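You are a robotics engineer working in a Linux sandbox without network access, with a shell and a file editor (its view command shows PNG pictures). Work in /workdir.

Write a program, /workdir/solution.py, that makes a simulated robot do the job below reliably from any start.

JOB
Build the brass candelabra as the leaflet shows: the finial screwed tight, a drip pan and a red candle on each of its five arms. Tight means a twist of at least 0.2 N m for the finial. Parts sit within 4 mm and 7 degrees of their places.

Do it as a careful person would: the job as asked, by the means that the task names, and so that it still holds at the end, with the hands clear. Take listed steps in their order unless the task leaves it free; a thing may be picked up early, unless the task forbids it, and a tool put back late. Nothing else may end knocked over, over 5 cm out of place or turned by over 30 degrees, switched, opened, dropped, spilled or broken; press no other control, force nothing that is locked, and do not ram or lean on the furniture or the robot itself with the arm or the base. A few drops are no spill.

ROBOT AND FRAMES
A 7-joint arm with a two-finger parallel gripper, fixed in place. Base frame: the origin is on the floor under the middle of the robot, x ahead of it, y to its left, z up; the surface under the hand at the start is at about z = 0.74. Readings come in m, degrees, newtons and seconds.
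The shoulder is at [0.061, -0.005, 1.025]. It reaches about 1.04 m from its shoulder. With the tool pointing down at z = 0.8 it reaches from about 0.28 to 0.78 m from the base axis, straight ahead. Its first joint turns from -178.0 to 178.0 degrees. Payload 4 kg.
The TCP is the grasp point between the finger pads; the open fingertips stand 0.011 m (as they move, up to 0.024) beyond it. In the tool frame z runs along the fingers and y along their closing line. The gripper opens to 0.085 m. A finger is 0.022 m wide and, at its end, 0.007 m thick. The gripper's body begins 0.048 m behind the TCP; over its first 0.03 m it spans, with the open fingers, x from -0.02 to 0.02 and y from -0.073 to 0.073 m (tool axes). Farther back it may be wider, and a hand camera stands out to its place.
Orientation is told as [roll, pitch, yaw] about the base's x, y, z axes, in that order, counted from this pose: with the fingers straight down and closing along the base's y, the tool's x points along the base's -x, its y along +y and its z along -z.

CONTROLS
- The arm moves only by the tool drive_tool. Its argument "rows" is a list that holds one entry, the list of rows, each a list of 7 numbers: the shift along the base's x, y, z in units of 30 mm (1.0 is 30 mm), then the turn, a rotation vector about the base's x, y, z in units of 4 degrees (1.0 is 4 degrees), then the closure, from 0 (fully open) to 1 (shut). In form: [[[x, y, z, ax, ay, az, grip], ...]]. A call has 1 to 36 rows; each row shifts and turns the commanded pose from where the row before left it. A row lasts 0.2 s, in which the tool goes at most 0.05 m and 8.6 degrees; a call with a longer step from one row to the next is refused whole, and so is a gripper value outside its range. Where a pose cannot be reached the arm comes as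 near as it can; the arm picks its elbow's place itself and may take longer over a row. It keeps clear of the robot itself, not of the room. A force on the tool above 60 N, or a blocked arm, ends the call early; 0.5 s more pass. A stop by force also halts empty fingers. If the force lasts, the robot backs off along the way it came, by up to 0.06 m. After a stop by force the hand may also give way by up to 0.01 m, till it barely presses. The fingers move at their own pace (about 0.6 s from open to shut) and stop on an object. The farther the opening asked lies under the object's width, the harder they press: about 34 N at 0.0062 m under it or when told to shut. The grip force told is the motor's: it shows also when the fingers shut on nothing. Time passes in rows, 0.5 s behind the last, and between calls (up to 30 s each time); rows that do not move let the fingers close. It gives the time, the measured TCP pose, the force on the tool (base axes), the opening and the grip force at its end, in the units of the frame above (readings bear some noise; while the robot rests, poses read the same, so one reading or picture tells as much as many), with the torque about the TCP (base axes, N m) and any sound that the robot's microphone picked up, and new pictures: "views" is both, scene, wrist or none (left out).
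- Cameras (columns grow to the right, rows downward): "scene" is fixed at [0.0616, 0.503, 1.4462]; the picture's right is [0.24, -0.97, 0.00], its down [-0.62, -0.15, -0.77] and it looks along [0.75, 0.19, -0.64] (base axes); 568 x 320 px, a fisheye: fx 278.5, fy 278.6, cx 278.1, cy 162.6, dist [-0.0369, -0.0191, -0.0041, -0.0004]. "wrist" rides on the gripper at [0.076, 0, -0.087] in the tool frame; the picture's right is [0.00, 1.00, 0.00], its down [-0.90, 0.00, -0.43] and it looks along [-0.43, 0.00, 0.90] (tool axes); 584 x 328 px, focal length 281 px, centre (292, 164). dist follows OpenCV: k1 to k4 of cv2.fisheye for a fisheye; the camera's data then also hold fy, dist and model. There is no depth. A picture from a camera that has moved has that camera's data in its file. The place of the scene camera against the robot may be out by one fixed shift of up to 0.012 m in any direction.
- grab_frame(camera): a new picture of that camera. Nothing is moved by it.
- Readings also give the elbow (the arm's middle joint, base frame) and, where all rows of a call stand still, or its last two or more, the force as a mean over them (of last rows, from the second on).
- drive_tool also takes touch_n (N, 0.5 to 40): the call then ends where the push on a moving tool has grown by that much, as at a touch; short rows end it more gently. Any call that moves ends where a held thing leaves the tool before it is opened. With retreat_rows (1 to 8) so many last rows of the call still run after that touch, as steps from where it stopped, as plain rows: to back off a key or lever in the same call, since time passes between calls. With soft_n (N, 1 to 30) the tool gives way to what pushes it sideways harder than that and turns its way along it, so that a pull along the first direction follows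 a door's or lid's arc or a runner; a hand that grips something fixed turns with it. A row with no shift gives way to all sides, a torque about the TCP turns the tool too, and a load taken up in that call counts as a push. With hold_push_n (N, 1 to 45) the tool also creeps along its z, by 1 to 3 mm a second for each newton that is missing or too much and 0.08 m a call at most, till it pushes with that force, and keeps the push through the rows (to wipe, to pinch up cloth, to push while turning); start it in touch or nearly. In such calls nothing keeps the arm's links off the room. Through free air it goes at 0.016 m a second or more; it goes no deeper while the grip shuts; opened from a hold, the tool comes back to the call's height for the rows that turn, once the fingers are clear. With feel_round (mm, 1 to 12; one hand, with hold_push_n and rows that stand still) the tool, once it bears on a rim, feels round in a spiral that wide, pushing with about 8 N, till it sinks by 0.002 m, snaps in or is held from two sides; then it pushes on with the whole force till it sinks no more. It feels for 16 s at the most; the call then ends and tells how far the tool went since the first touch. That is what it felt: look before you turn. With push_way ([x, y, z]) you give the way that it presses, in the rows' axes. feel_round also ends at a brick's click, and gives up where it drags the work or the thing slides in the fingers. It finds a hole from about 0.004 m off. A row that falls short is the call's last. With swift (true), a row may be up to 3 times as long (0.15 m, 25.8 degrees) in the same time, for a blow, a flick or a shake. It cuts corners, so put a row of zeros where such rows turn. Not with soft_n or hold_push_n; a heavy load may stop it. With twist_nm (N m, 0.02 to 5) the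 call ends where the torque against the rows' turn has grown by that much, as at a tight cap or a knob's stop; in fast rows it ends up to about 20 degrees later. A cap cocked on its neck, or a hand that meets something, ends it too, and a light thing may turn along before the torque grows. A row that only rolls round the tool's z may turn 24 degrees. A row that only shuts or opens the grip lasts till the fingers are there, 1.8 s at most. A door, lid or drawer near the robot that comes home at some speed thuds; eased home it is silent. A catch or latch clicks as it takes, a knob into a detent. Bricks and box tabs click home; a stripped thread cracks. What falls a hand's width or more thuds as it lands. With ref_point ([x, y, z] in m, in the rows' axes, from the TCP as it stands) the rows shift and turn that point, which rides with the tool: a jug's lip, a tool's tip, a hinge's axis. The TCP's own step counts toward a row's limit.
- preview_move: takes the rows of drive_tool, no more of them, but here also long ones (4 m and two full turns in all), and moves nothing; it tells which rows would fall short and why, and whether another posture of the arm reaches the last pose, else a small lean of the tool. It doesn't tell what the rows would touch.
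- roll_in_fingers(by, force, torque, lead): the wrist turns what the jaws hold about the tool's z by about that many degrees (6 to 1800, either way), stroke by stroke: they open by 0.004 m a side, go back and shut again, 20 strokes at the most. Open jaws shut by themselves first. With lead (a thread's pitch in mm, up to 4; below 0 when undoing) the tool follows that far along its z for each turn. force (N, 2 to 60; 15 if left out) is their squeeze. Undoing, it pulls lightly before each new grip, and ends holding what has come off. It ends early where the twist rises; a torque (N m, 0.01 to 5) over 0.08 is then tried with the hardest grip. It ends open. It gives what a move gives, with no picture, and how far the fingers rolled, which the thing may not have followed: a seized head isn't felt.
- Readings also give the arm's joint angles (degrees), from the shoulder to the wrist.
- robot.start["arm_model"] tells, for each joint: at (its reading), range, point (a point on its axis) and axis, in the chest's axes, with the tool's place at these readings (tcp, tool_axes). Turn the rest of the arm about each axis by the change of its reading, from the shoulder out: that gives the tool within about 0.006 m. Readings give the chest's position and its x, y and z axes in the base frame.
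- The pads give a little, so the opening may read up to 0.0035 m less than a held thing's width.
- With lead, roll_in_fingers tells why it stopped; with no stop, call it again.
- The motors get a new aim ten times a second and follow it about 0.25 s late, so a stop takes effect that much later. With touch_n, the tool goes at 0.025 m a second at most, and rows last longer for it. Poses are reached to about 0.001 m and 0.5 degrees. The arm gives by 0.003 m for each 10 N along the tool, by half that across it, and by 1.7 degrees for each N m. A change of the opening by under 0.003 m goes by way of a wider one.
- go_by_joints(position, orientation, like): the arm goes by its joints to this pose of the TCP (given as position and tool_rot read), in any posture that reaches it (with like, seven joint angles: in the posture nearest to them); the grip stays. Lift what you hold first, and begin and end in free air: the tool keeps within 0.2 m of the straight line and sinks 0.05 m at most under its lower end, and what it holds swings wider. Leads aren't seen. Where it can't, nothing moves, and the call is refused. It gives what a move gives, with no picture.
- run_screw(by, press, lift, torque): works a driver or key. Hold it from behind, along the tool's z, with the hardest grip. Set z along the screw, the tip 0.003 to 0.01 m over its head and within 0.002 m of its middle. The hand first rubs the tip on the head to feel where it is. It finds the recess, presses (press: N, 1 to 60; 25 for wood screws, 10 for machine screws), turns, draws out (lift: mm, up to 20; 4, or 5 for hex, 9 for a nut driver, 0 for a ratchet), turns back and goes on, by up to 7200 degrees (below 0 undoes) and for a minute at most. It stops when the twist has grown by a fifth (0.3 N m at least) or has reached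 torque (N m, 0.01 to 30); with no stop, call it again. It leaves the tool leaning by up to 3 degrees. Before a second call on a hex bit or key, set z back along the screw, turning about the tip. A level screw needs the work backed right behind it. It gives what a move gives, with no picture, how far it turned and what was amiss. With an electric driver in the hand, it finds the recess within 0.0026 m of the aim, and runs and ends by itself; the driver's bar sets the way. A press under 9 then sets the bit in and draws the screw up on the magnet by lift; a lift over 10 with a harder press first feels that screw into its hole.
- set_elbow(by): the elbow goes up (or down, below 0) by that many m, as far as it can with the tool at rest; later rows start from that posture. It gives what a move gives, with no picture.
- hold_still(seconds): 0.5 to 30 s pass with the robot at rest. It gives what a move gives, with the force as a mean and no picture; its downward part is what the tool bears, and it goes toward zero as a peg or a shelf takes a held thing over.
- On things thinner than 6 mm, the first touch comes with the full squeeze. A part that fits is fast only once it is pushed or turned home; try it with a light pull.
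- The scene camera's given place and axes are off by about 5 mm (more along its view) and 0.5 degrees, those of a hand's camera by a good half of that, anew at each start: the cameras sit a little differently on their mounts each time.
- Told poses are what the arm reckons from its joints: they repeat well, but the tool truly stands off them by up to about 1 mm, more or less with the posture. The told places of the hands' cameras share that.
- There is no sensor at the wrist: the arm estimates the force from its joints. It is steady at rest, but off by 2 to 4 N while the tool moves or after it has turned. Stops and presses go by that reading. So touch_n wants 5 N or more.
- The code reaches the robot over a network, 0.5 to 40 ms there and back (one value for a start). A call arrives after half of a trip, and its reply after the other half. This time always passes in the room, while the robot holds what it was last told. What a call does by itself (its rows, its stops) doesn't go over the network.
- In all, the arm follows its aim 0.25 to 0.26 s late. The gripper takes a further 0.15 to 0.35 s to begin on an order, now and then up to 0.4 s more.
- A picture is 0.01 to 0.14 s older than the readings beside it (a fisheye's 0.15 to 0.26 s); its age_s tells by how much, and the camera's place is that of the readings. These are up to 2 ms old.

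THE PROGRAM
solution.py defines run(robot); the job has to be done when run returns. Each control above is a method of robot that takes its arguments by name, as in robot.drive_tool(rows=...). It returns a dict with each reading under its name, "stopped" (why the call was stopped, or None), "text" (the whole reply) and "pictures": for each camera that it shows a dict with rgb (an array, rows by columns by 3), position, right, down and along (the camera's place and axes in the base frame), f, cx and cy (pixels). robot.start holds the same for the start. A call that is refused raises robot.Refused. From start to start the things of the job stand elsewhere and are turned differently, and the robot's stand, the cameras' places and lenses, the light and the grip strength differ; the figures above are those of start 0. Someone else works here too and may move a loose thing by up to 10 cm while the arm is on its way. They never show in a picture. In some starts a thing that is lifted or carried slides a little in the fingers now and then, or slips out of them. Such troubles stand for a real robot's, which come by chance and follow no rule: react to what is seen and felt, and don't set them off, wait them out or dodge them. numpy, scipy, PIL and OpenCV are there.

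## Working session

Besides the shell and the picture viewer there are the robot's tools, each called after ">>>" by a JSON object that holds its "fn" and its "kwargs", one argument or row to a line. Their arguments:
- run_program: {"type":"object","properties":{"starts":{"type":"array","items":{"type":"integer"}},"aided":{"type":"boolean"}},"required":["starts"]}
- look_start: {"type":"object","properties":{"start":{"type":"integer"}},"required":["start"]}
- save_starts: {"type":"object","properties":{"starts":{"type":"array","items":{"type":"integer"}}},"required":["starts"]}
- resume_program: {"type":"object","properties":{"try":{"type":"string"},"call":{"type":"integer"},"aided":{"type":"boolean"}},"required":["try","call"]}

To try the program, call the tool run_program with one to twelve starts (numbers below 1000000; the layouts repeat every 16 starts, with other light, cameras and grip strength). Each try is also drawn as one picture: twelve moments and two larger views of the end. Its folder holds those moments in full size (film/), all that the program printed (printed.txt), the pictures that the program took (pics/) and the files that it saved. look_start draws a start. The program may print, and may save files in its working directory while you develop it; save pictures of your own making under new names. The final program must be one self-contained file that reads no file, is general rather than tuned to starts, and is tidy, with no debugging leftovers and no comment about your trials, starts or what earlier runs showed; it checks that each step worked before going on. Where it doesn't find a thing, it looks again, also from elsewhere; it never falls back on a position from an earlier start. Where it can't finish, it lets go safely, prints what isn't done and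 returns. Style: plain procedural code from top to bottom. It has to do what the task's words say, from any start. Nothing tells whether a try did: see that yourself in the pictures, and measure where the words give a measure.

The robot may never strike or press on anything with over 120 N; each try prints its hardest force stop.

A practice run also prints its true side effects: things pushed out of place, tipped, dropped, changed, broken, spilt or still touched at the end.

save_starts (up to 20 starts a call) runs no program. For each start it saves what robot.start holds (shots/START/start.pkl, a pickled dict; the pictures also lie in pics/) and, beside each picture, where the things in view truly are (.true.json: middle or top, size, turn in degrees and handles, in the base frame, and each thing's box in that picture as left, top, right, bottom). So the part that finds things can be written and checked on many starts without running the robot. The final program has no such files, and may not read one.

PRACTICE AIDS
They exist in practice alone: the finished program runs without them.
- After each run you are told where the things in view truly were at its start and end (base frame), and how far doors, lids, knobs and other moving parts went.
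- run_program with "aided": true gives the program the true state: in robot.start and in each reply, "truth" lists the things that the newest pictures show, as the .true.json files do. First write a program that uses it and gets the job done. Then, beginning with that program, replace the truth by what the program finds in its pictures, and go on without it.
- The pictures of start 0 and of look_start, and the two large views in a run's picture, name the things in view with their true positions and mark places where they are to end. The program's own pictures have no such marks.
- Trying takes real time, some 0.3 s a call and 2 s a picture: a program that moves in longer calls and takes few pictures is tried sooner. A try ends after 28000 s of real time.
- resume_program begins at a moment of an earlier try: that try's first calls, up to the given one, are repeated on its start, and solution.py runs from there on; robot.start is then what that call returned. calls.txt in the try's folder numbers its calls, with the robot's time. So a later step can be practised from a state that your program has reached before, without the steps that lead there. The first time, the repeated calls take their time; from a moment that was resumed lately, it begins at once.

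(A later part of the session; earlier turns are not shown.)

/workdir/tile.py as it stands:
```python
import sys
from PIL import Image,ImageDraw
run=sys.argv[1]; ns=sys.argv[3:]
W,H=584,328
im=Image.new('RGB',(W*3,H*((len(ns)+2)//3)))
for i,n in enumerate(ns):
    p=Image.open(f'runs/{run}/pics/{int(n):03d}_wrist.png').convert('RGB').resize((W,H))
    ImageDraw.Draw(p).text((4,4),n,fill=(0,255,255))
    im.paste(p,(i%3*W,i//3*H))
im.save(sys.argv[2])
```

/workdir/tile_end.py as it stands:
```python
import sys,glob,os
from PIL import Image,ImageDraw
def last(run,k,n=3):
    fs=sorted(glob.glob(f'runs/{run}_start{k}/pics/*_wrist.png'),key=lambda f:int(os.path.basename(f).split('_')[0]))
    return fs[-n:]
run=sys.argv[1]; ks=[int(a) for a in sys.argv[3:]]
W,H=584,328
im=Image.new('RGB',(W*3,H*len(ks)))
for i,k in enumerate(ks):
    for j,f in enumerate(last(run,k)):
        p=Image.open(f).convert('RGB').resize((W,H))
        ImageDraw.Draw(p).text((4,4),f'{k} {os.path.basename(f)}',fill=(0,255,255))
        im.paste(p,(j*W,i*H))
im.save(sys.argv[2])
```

```bash
cd /workdir && cmp solution.py final_032.py && echo "032 in place"; ls runs/032_start56/pics | grep wrist.png | cut -d_ -f1 | sort -n | head -40 | tr '\n' ' '; python tile.py 032_start56 t56.png $(ls runs/032_start56/pics | grep wrist.png | cut -d_ -f1 | sort -n | sed -n 9,23p | sed 's/^0*//')
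```

```text
032 in place
000 005 008 012 016 019 023 028 032 036 039 043 047 052 057 062 068 072 077 082 088 093 098 101 105 113 122 125 133 146 150 158 166 174 185 194 210 226 257 276 
```

View /workdir/t56.png

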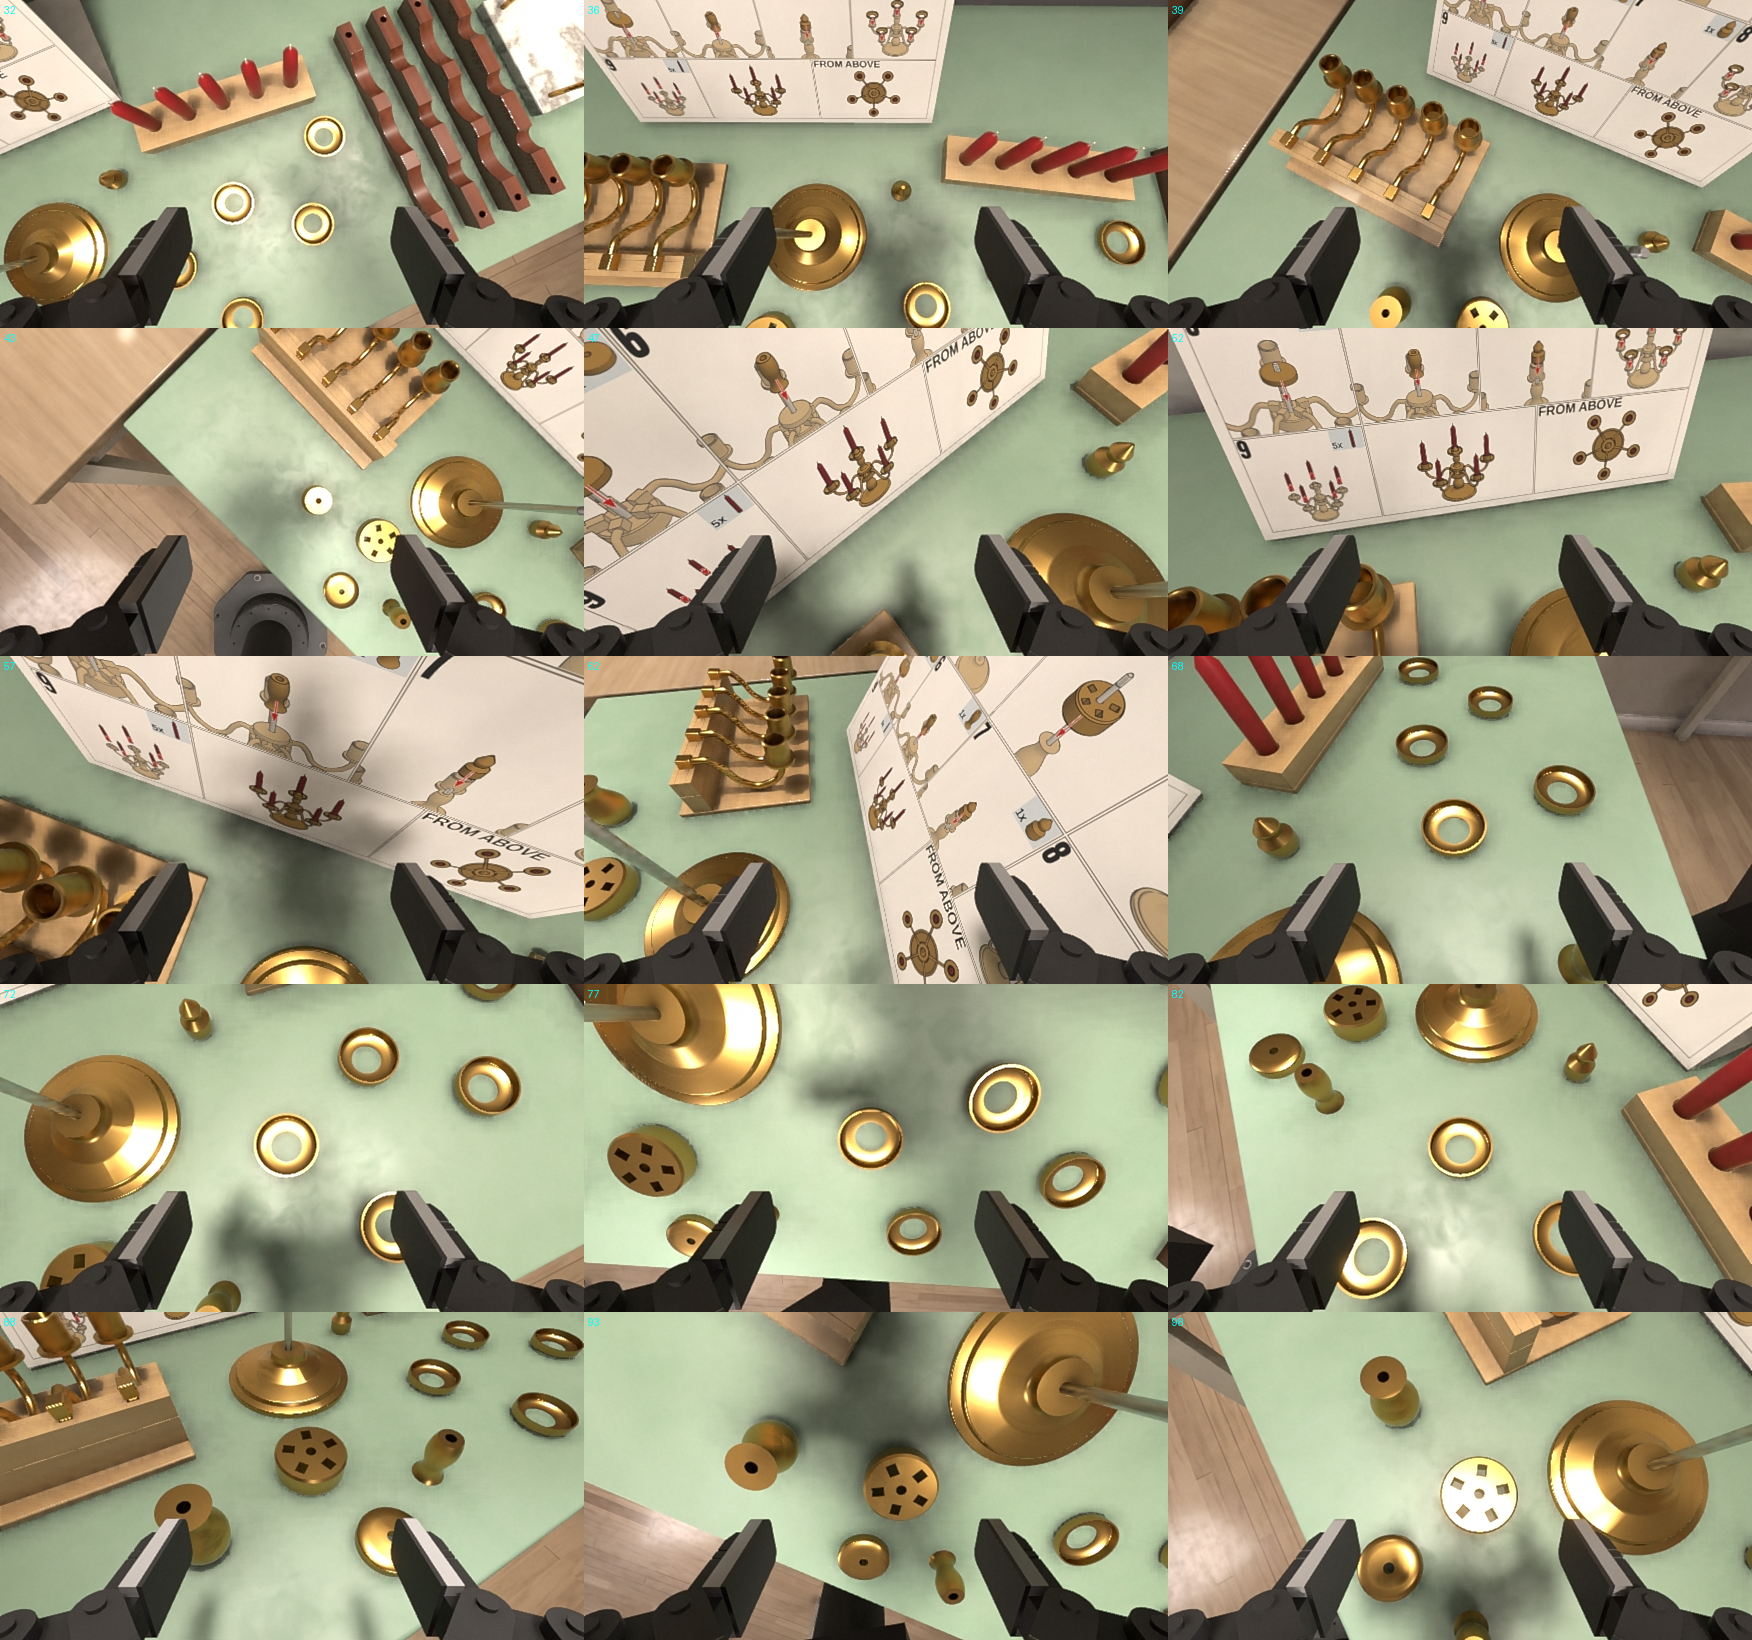

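```bash
cd /workdir && cmp solution.py final_032.py && echo same && python tile.py 032_start56 t56.png 101 105 113 122 125 133 146 150 158 166 174 185 194 210 226; python tile_end.py 032 end_a.png 52 53 54; python tile_end.py 032 end_b.png 55 57 58; python tile_end.py 032 end_c.png 59 60 61; python tile_end.py 032 end_d.png 62 63; cat runs/032_start56/printed.txt | head -60
```

```text
same
Setback: the arm is not in its place.
Setback: the arm is not in its place.
Setback: the arm is not in its place.
Setback: the arm is not in its place.
Setback: the arm is not in its place.
Setback: the arm is not in its place.
Setback: the arm slipped out of the fingers.
Setback: the arm is not in its place.
Setback: things are no longer as they were round the arm.
Setback: the arm slipped out of the fingers.
Setback: the arm is not in its place.
Not done: arms (0 of 5 on), hub cover (0 of 1 on), slim baluster (0 of 1 on), finial (0 of 1 on), drip pans (0 of 5 on), candles (0 of 5 on), tightening the finial
```

View /workdir/t56.png

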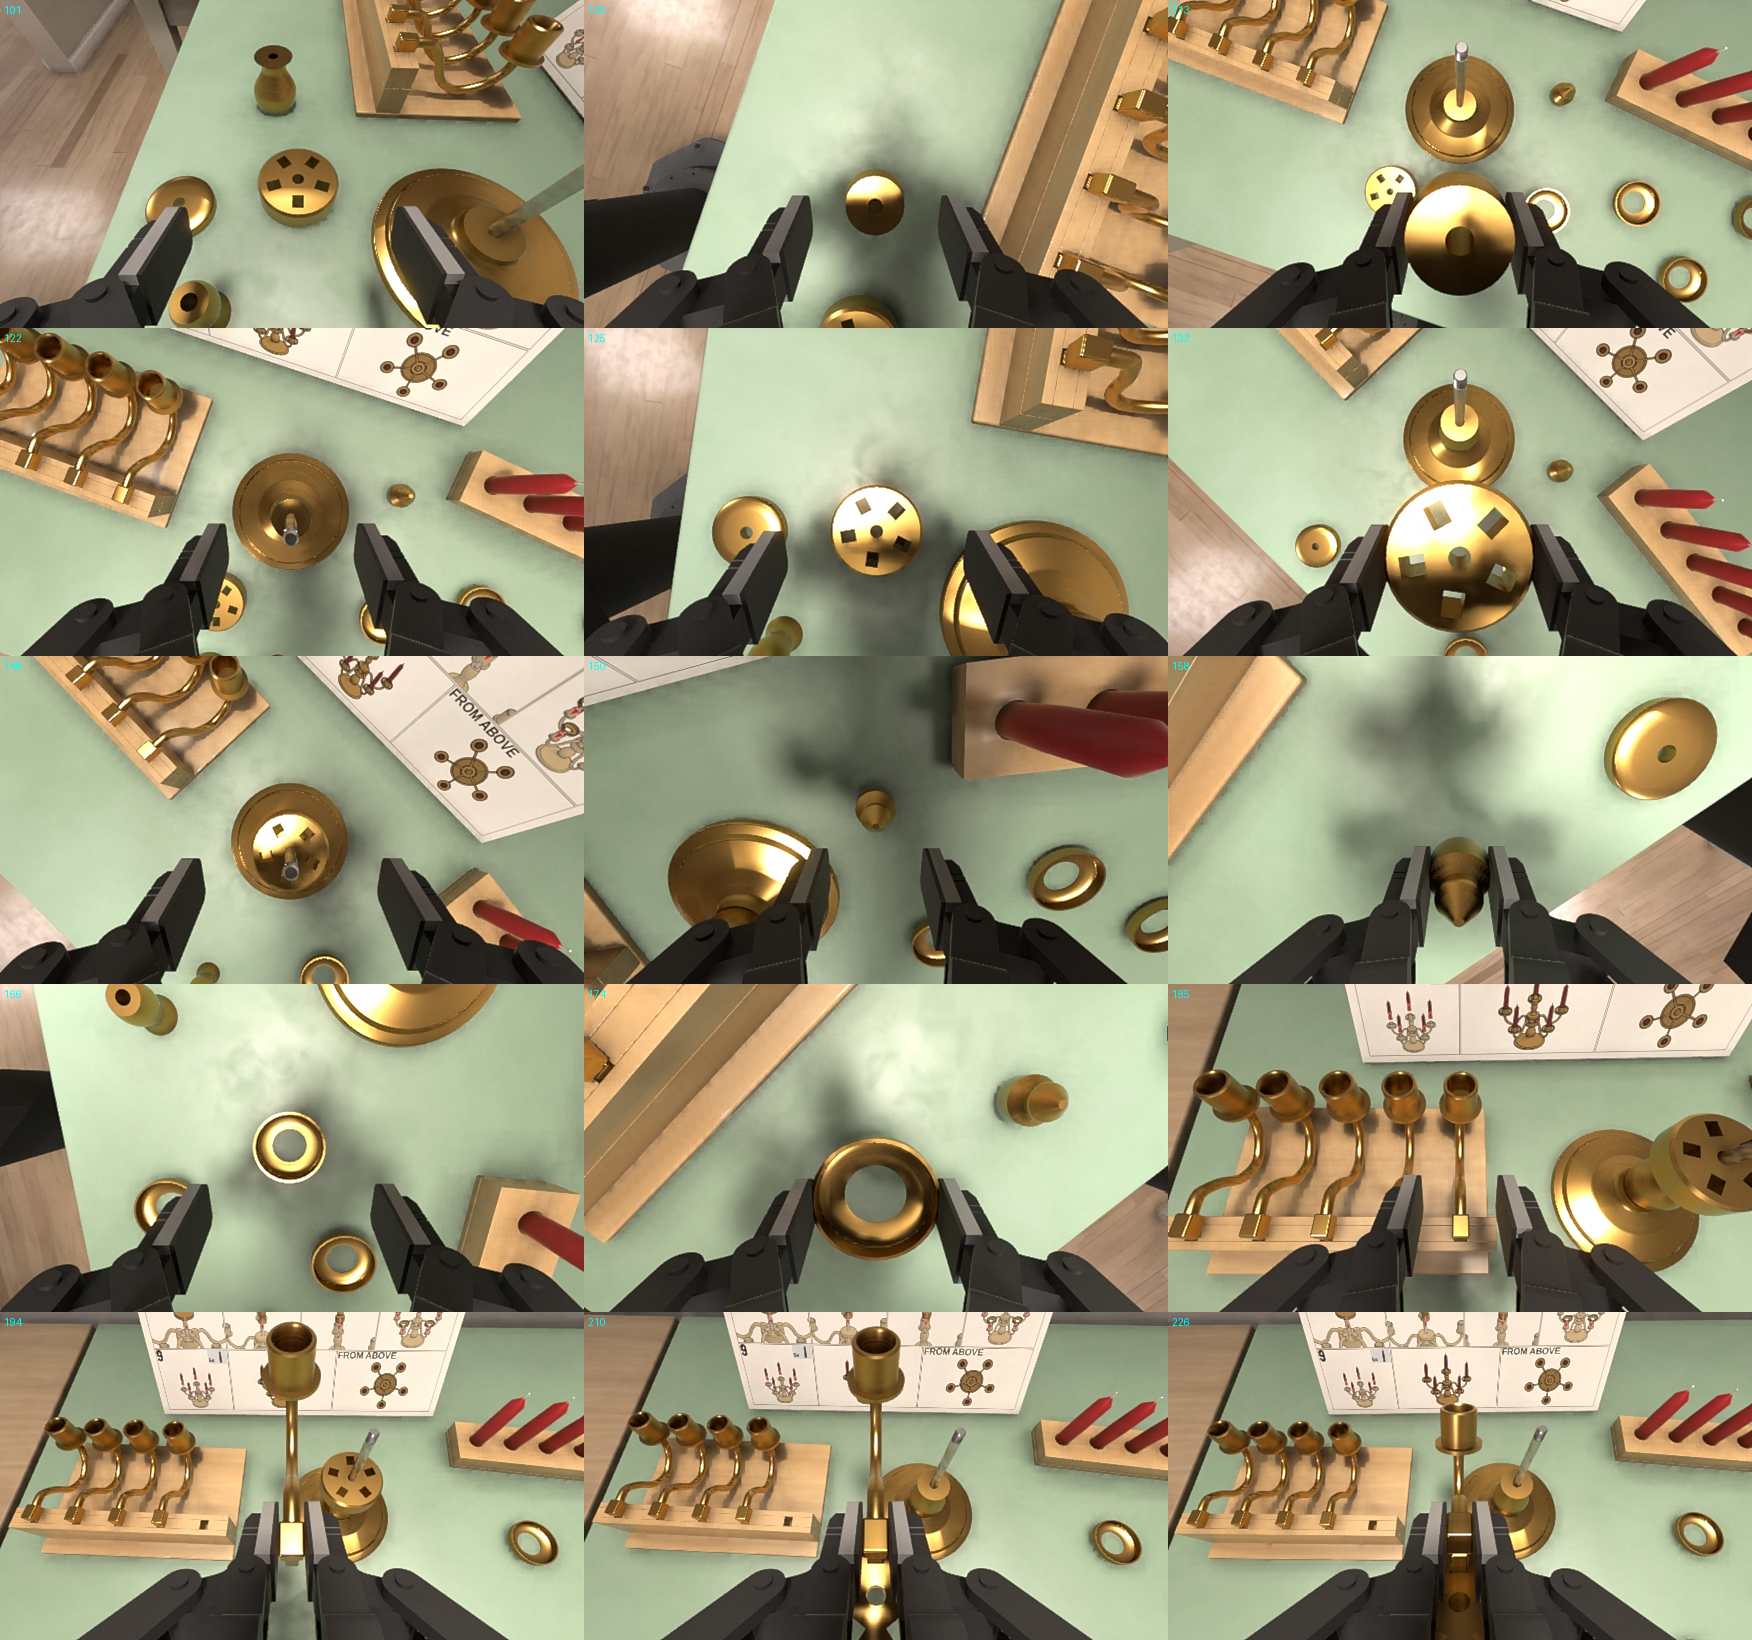

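View /workdir/end_a.png

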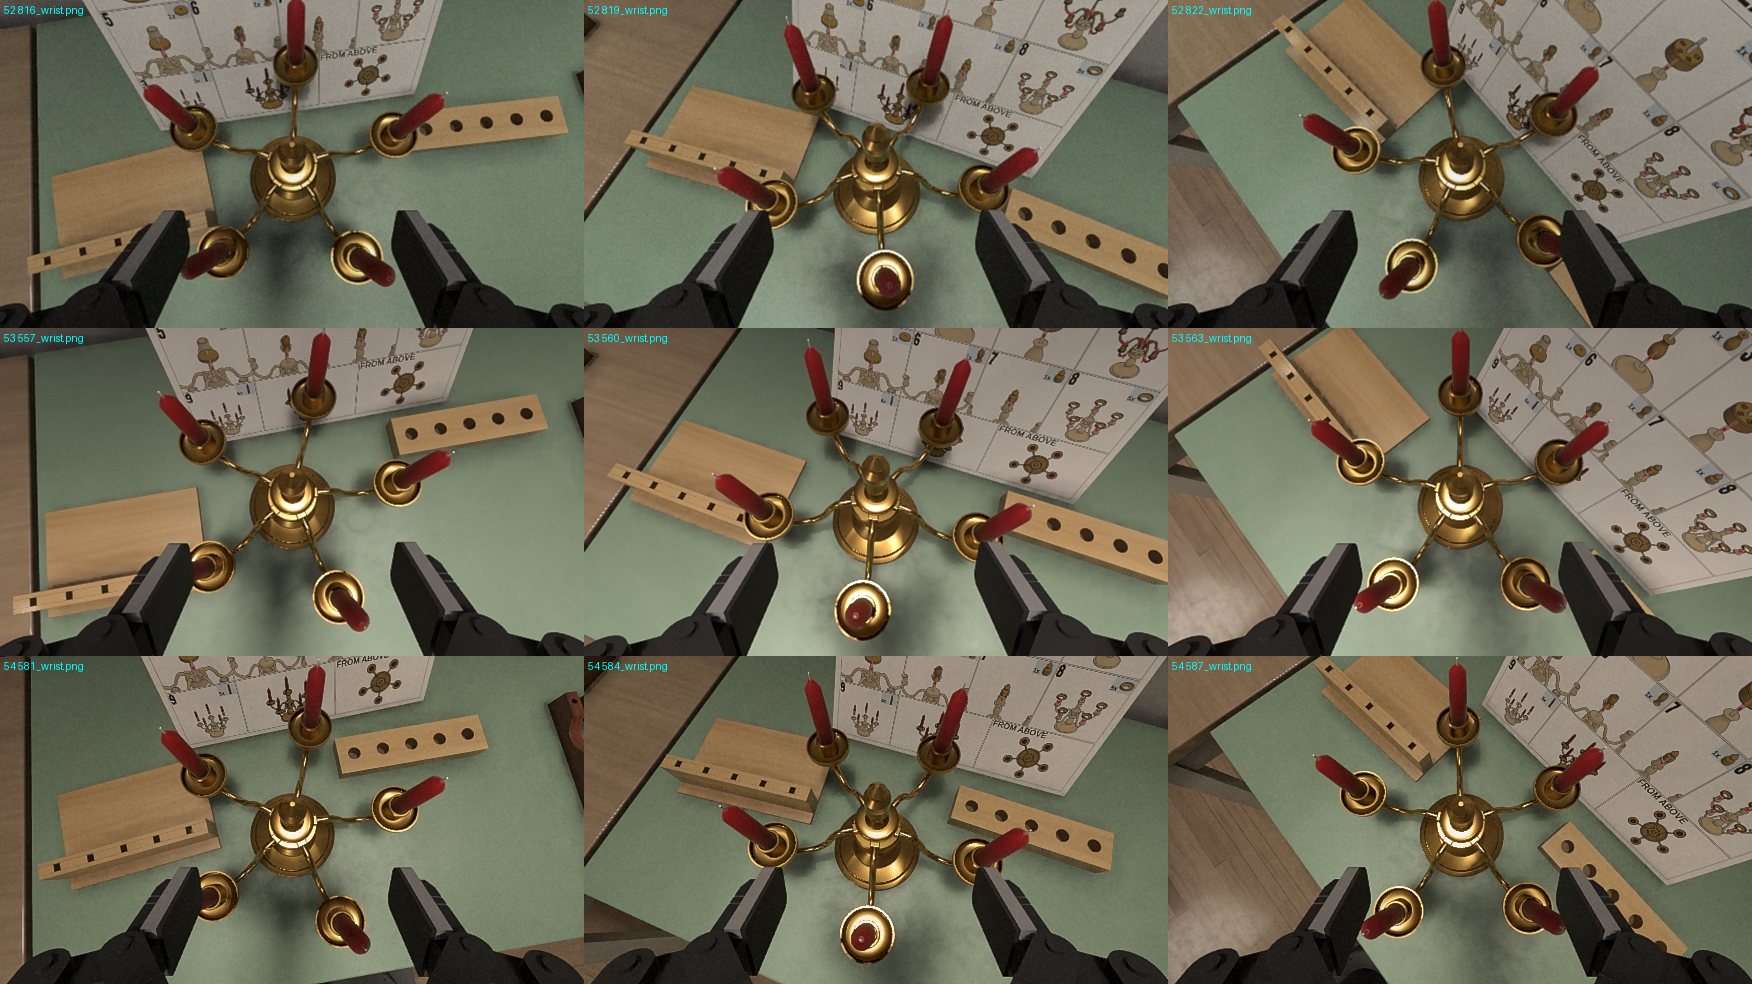

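```bash
cd /workdir && ls runs/032_start56/pics | grep png | sed -n '1,200p' | tr '\n' ' '; echo; sed -n '185,228p' runs/032_start56/calls.txt | cut -c1-260
```

```text
000_scene.png 000_wrist.png 005_wrist.png 008_wrist.png 012_wrist.png 016_wrist.png 019_wrist.png 023_wrist.png 028_wrist.png 032_wrist.png 036_wrist.png 039_wrist.png 043_wrist.png 047_wrist.png 052_wrist.png 057_wrist.png 062_wrist.png 068_wrist.png 072_wrist.png 077_wrist.png 082_wrist.png 088_wrist.png 093_wrist.png 098_wrist.png 1000_wrist.png 1006_wrist.png 1009_wrist.png 1014_wrist.png 1017_wrist.png 101_wrist.png 1020_wrist.png 1023_wrist.png 1026_wrist.png 1029_wrist.png 1032_wrist.png 1036_wrist.png 1039_wrist.png 1042_wrist.png 1045_wrist.png 1048_wrist.png 1051_wrist.png 1054_wrist.png 1058_wrist.png 105_wrist.png 1065_wrist.png 1071_wrist.png 1074_wrist.png 1078_wrist.png 1082_wrist.png 1086_wrist.png 1090_wrist.png 1093_wrist.png 1097_wrist.png 1102_wrist.png 1106_wrist.png 1109_wrist.png 1113_wrist.png 1117_wrist.png 1124_wrist.png 1128_wrist.png 1130_wrist.png 1132_wrist.png 113_wrist.png 1141_wrist.png 1144_wrist.png 1148_wrist.png 1152_wrist.png 1155_wrist.png 1158_wrist.png 1161_wrist.png 1164_wrist.png 1167_wrist.png 1170_wrist.png 1174_wrist.png 1177_wrist.png 1180_wrist.png 1183_wrist.png 1186_wrist.png 1190_wrist.png 1193_wrist.png 1197_wrist.png 1204_wrist.png 1208_wrist.png 1212_wrist.png 1215_wrist.png 1219_wrist.png 1224_wrist.png 1228_wrist.png 122_wrist.png 1231_wrist.png 1235_wrist.png 1244_wrist.png 1248_wrist.png 1252_wrist.png 1255_wrist.png 1259_wrist.png 125_wrist.png 1267_wrist.png 1279_wrist.png 1282_wrist.png 1286_wrist.png 1289_wrist.png 1292_wrist.png 1301_wrist.png 1309_wrist.png 1313_wrist.png 1316_wrist.png 1320_wrist.png 1324_wrist.png 1331_wrist.png 1334_wrist.png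 1337_wrist.png 133_wrist.png 1340_wrist.png 1343_wrist.png 1346_wrist.png 1351_wrist.png 1354_wrist.png 1357_wrist.png 1360_wrist.png 1363_wrist.png 1366_wrist.png 1369_wrist.png 1373_wrist.png 1380_wrist.png 1384_wrist.png 1388_wrist.png 1391_wrist.png 1395_wrist.png 1400_wrist.png 1403_wrist.png 1407_wrist.png 1412_wrist.png 1417_wrist.png 1420_wrist.png 1424_wrist.png 1428_wrist.png 1432_wrist.png 1439_wrist.png 1448_wrist.png 1452_wrist.png 1455_wrist.png 1459_wrist.png 1462_wrist.png 146_wrist.png 1470_wrist.png 1478_wrist.png 1482_wrist.png 1485_wrist.png 1492_wrist.png 1496_wrist.png 1503_wrist.png 1509_wrist.png 150_wrist.png 1515_wrist.png 1517_wrist.png 1525_wrist.png 1528_wrist.png 1531_wrist.png 1535_wrist.png 1538_wrist.png 1541_wrist.png 1544_wrist.png 1548_wrist.png 1551_wrist.png 1554_wrist.png 1558_wrist.png 1561_wrist.png 1564_wrist.png 1567_wrist.png 1570_wrist.png 1573_wrist.png 1576_wrist.png 1580_wrist.png 1587_wrist.png 158_wrist.png 1595_wrist.png 1599_wrist.png 1602_wrist.png 1606_wrist.png 1612_wrist.png 1616_wrist.png 1620_wrist.png 1623_wrist.png 1628_wrist.png 1632_wrist.png 1635_wrist.png 1642_wrist.png 1645_wrist.png 1653_wrist.png 1661_wrist.png 1665_wrist.png 1668_wrist.png 166_wrist.png 1672_wrist.png 1677_wrist.png 1684_wrist.png 1696_wrist.png 1700_wrist.png 1703_wrist.png 
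185 399.3 s drive_tool
186 401.0 s drive_tool
187 402.3 s drive_tool
188 404.1 s drive_tool
189 405.9 s drive_tool
190 407.2 s drive_tool
191 408.5 s drive_tool
192 409.6 s hold_still
193 411.2 s drive_tool
194 411.9 s drive_tool
195 412.6 s drive_tool
196 422.6 s drive_tool
197 426.5 s set_elbow
198 427.6 s drive_tool
199 429.2 s go_by_joints
200 430.8 s go_by_joints
201 433.9 s go_by_joints
202 437.5 s go_by_joints
203 441.6 s go_by_joints
204 445.3 s go_by_joints
205 446.6 s drive_tool
206 447.7 s drive_tool
207 454.1 s drive_tool
208 455.2 s hold_still
209 456.3 s drive_tool
210 463.2 s drive_tool
211 465.1 s set_elbow
212 466.2 s drive_tool
213 467.8 s go_by_joints
214 469.3 s go_by_joints
215 472.7 s go_by_joints
216 476.3 s go_by_joints
217 480.0 s go_by_joints
218 483.5 s go_by_joints
219 484.5 s drive_tool
220 485.2 s drive_tool
221 485.9 s drive_tool
222 491.1 s drive_tool
223 492.2 s drive_tool
224 493.3 s drive_tool
225 494.4 s drive_tool
226 498.4 s drive_tool
227 499.6 s drive_tool
228 500.7 s drive_tool
```

```bash
cd /workdir && ls src; grep -n "^def " solution.py | sed -n '1,200p'
```

```text
armmodel.py
geo.py
ik.py
p1_shapes.py
p2_vision.py
p3_find.py
p4_move.py
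p5_survey.py
p6_grip.py
p7_job.py
x1.py
x2.py
x3.py
x4.py
x5.py
x6.py
x7.py
x8.py
x9.py
xlib.py
z_debug.py
21:def unit(v):
25:def spin(heading, droop=0.0):
30:def turned(vector):
34:def heading_of(v):
38:def wrapped(angle, period=360.0):
42:def angle_between(a, b):
46:def gap(a, b):
51:def corners(low, high):
55:def ramp(x, low, high):
61:def lathe(profile, creases=(), x=0.0):
70:def socket_lines():
105:def new_part(kind, t, R=np.eye(3)):
111:def parts(kind=None, state=None):
115:def others(part):
119:def the(kind):
123:def solid(shape, points):
135:def along_line(a, b, step):
140:def lathe_edges(shape, eye, step):
164:def box_edges(box, eye, step):
178:def outline(shape, eye, step):
199:def block(low, high):
206:def skin(kind):
222:def middle_of(kind):
228:def body(part):
232:def distance_to(part, things):
240:def fingertip(opening):
245:def aim_camera(view):
251:def camera_axes(picture):
256:def project(view, points):
261:def sample(image, pixels, how=cv2.INTER_LINEAR):
269:def paint_hull(mask, view, points, value):
274:def make_view(picture, tcp, R, opening):
307:def sketch(part, view):
322:def stuff(kind, view):
326:def contrast(kind, view, pixels, normal):
333:def sharpness(view, pixels, normal):
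342:def nearest_edges(view, pixels, normal, reach):
360:def match(part, view, reach, slide=0):
376:def agreement(part, view):
381:def fit(group, give, reaches=(3, 2, 1.5, 1.5), slide=0, axes=np.eye(3), pivot=None, camera=False):
419:def scan(kind, R, spots, views):
436:def likely_spots(kind, R, height, centre, radius, views):
453:def candidates(kind, R, height, centre, radius, views, most):
477:def refitted(part, views, give=FLAT, slide=3, **options):
484:def calibrate(views):
498:def judged(part, views, give=FLAT, sight=0.6):
510:def overlaps(part, things):
522:def adopt(found, least):
529:def find_standing(kind, centre, radius, views):
536:def find_racked_arms(centre, radius, views):
550:def without(things, view):
562:def halved(kind, view):
569:def carve(kind, centre, radius, step, views):
585:def heaps(kind, cloud, most):
598:def find_tumbled(kind, spot, views):
626:def turn_to_sockets(hub, views):
633:def is_gone(part, view):
641:def cell_of(points):
645:def disc(radius):
649:def map_cells():
654:def note_holders():
667:def map_clutter(views):
692:def clear_ground(part):
709:def hand(heading, lean=0.0):
714:def facing(R):
718:def bearing(p):
722:def joints_for(p, R, flipped=False):
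738:def pose_at(q):
746:def ease(p, R, flipped=False):
755:def note(reply):
768:def forget(part):
775:def drive(poses, **options):
799:def between(start, end, step=0.04, turn=7.0):
807:def go(p, R=None, step=0.04, **options):
811:def rise(by, step=0.04):
815:def set_opening(width):
820:def feel_to(p, R=None, step=0.02, pushes=(9, 13, 16, 16, 16)):
834:def settle(p, R):
842:def look():
848:def hand_skin(opening):
863:def heights(things):
872:def margins(things):
878:def room_for(points, maps):
884:def room_below(top, level):
889:def way_to(p, R):
904:def carried():
914:def travel(p, R, opening=None, flipped=None):
937:def lift_elbow(height):
948:def by_joints(p, R, like):
961:def unwind(flipped):
970:def regain(p, R):
987:def flip_wrist(flipped):
998:def viewpoint(target, heading, lean, distance):
1012:def cup_point(arm, height):
1016:def sockets(hub):
1021:def arm_place(hub, heading):
1025:def bare_arms(kind):
1031:def open_places(kind):
1041:def entry_heading():
1046:def socket_ready():
1050:def move_mounted(by, angle=0.0):
1057:def find_rod(views):
1071:def seat_arms():
1077:def find_hub(view):
1083:def find_cup(arm, view):
1090:def find_candelabra(views):
1105:def study_candelabra():
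1126:def look_from(places):
1136:def look_round(spot, count):
1154:def missing():
1158:def classify(part):
1172:def inspect(kinds, spot):
1188:def look_for(part, moved=0.0):
1195:def find_fallen(views):
1211:def find_loose(views, known):
1222:def survey():
1250:def watch(view):
1270:def tcp_for(corner, R, width):
1275:def grip_pose(kind, t, heading, lean):
1284:def root_grip_pose(arm):
1289:def best_grip(kind, t, things, leans=None):
1303:def plan_pick(part, things, leans=None):
1308:def confirm(part, give=FLAT):
1320:def close_on(part, p, R, width, pivot, way=UP):
1339:def pick(part, leans=None):
1354:def pick_arm(arm):
1366:def pose_for(part, R, point, target):
1372:def upright(part, heading, axis=UP):
1379:def lean_for(hold):
1384:def release(part, state, width=None):
1389:def shifted_holds(part, view, pivot):
1404:def between_pads(part):
1409:def study_hold(part, view):
1424:def show(part, p, R, back=0.0, aside=0.0, flipped=None):
1439:def free_place(cloud, poses, later=()):
1464:def standing_turn(kind, hold, cloud):
1475:def lowest(cloud, R):
1480:def resting_pose(part):
1492:def put_down(part):
1515:def sag_of(arm):
1521:def level_arm(arm):
1540:def handles(part):
1551:def grips_across(part, axes, pivot, width, worth):
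1568:def root_grips(arm):
1578:def odd_grips(part):
1597:def plan_odd_grip(part):
1619:def pushes_for(part, near, floor):
1634:def plan_push(part):
1661:def find_odd_grip(part):
1682:def pick_oddly(part, grip):
1696:def enter(p, R, depth, push, spiral):
1705:def sits(part, views, give):
1719:def verify(part, R, t, give=(3, 3, 0, 0, 0, 0)):
1729:def onto_rod(part, depth):
1750:def stack(part):
1766:def roll(by, lead, calls):
1778:def screw_on(finial):
1801:def plan_shift(foot):
1827:def clear_sweep():
1856:def plan_arms():
1870:def turn_about_rod(angle, up=0.0):
1877:def turn_hub(angle):
1906:def uncover(part):
1920:def turn_to_socket(heading):
1925:def hover_arm(arm):
1941:def plug_in(arm):
1970:def plan_socket(hold):
1983:def fetch_fallen_arm(arm):
1997:def see_peg(arm, heading):
2007:def press_home(arm):
2018:def plug_in_by_cup(arm):
2047:def first_of(fallen):
2052:def fetch_arm():
2071:def next_cup(kind):
2076:def grip_at_cup(kind, lean):
2085:def onto_cup(part):
2121:def pick_any(part, leans=None):
2129:def in_the_way(arm):
2135:def fetch(kind):
2166:def place(part):
2176:def mount_all(kind):
2198:def check_work():
2208:def lower(part):
2214:def leave():
2226:def run(robot):
```

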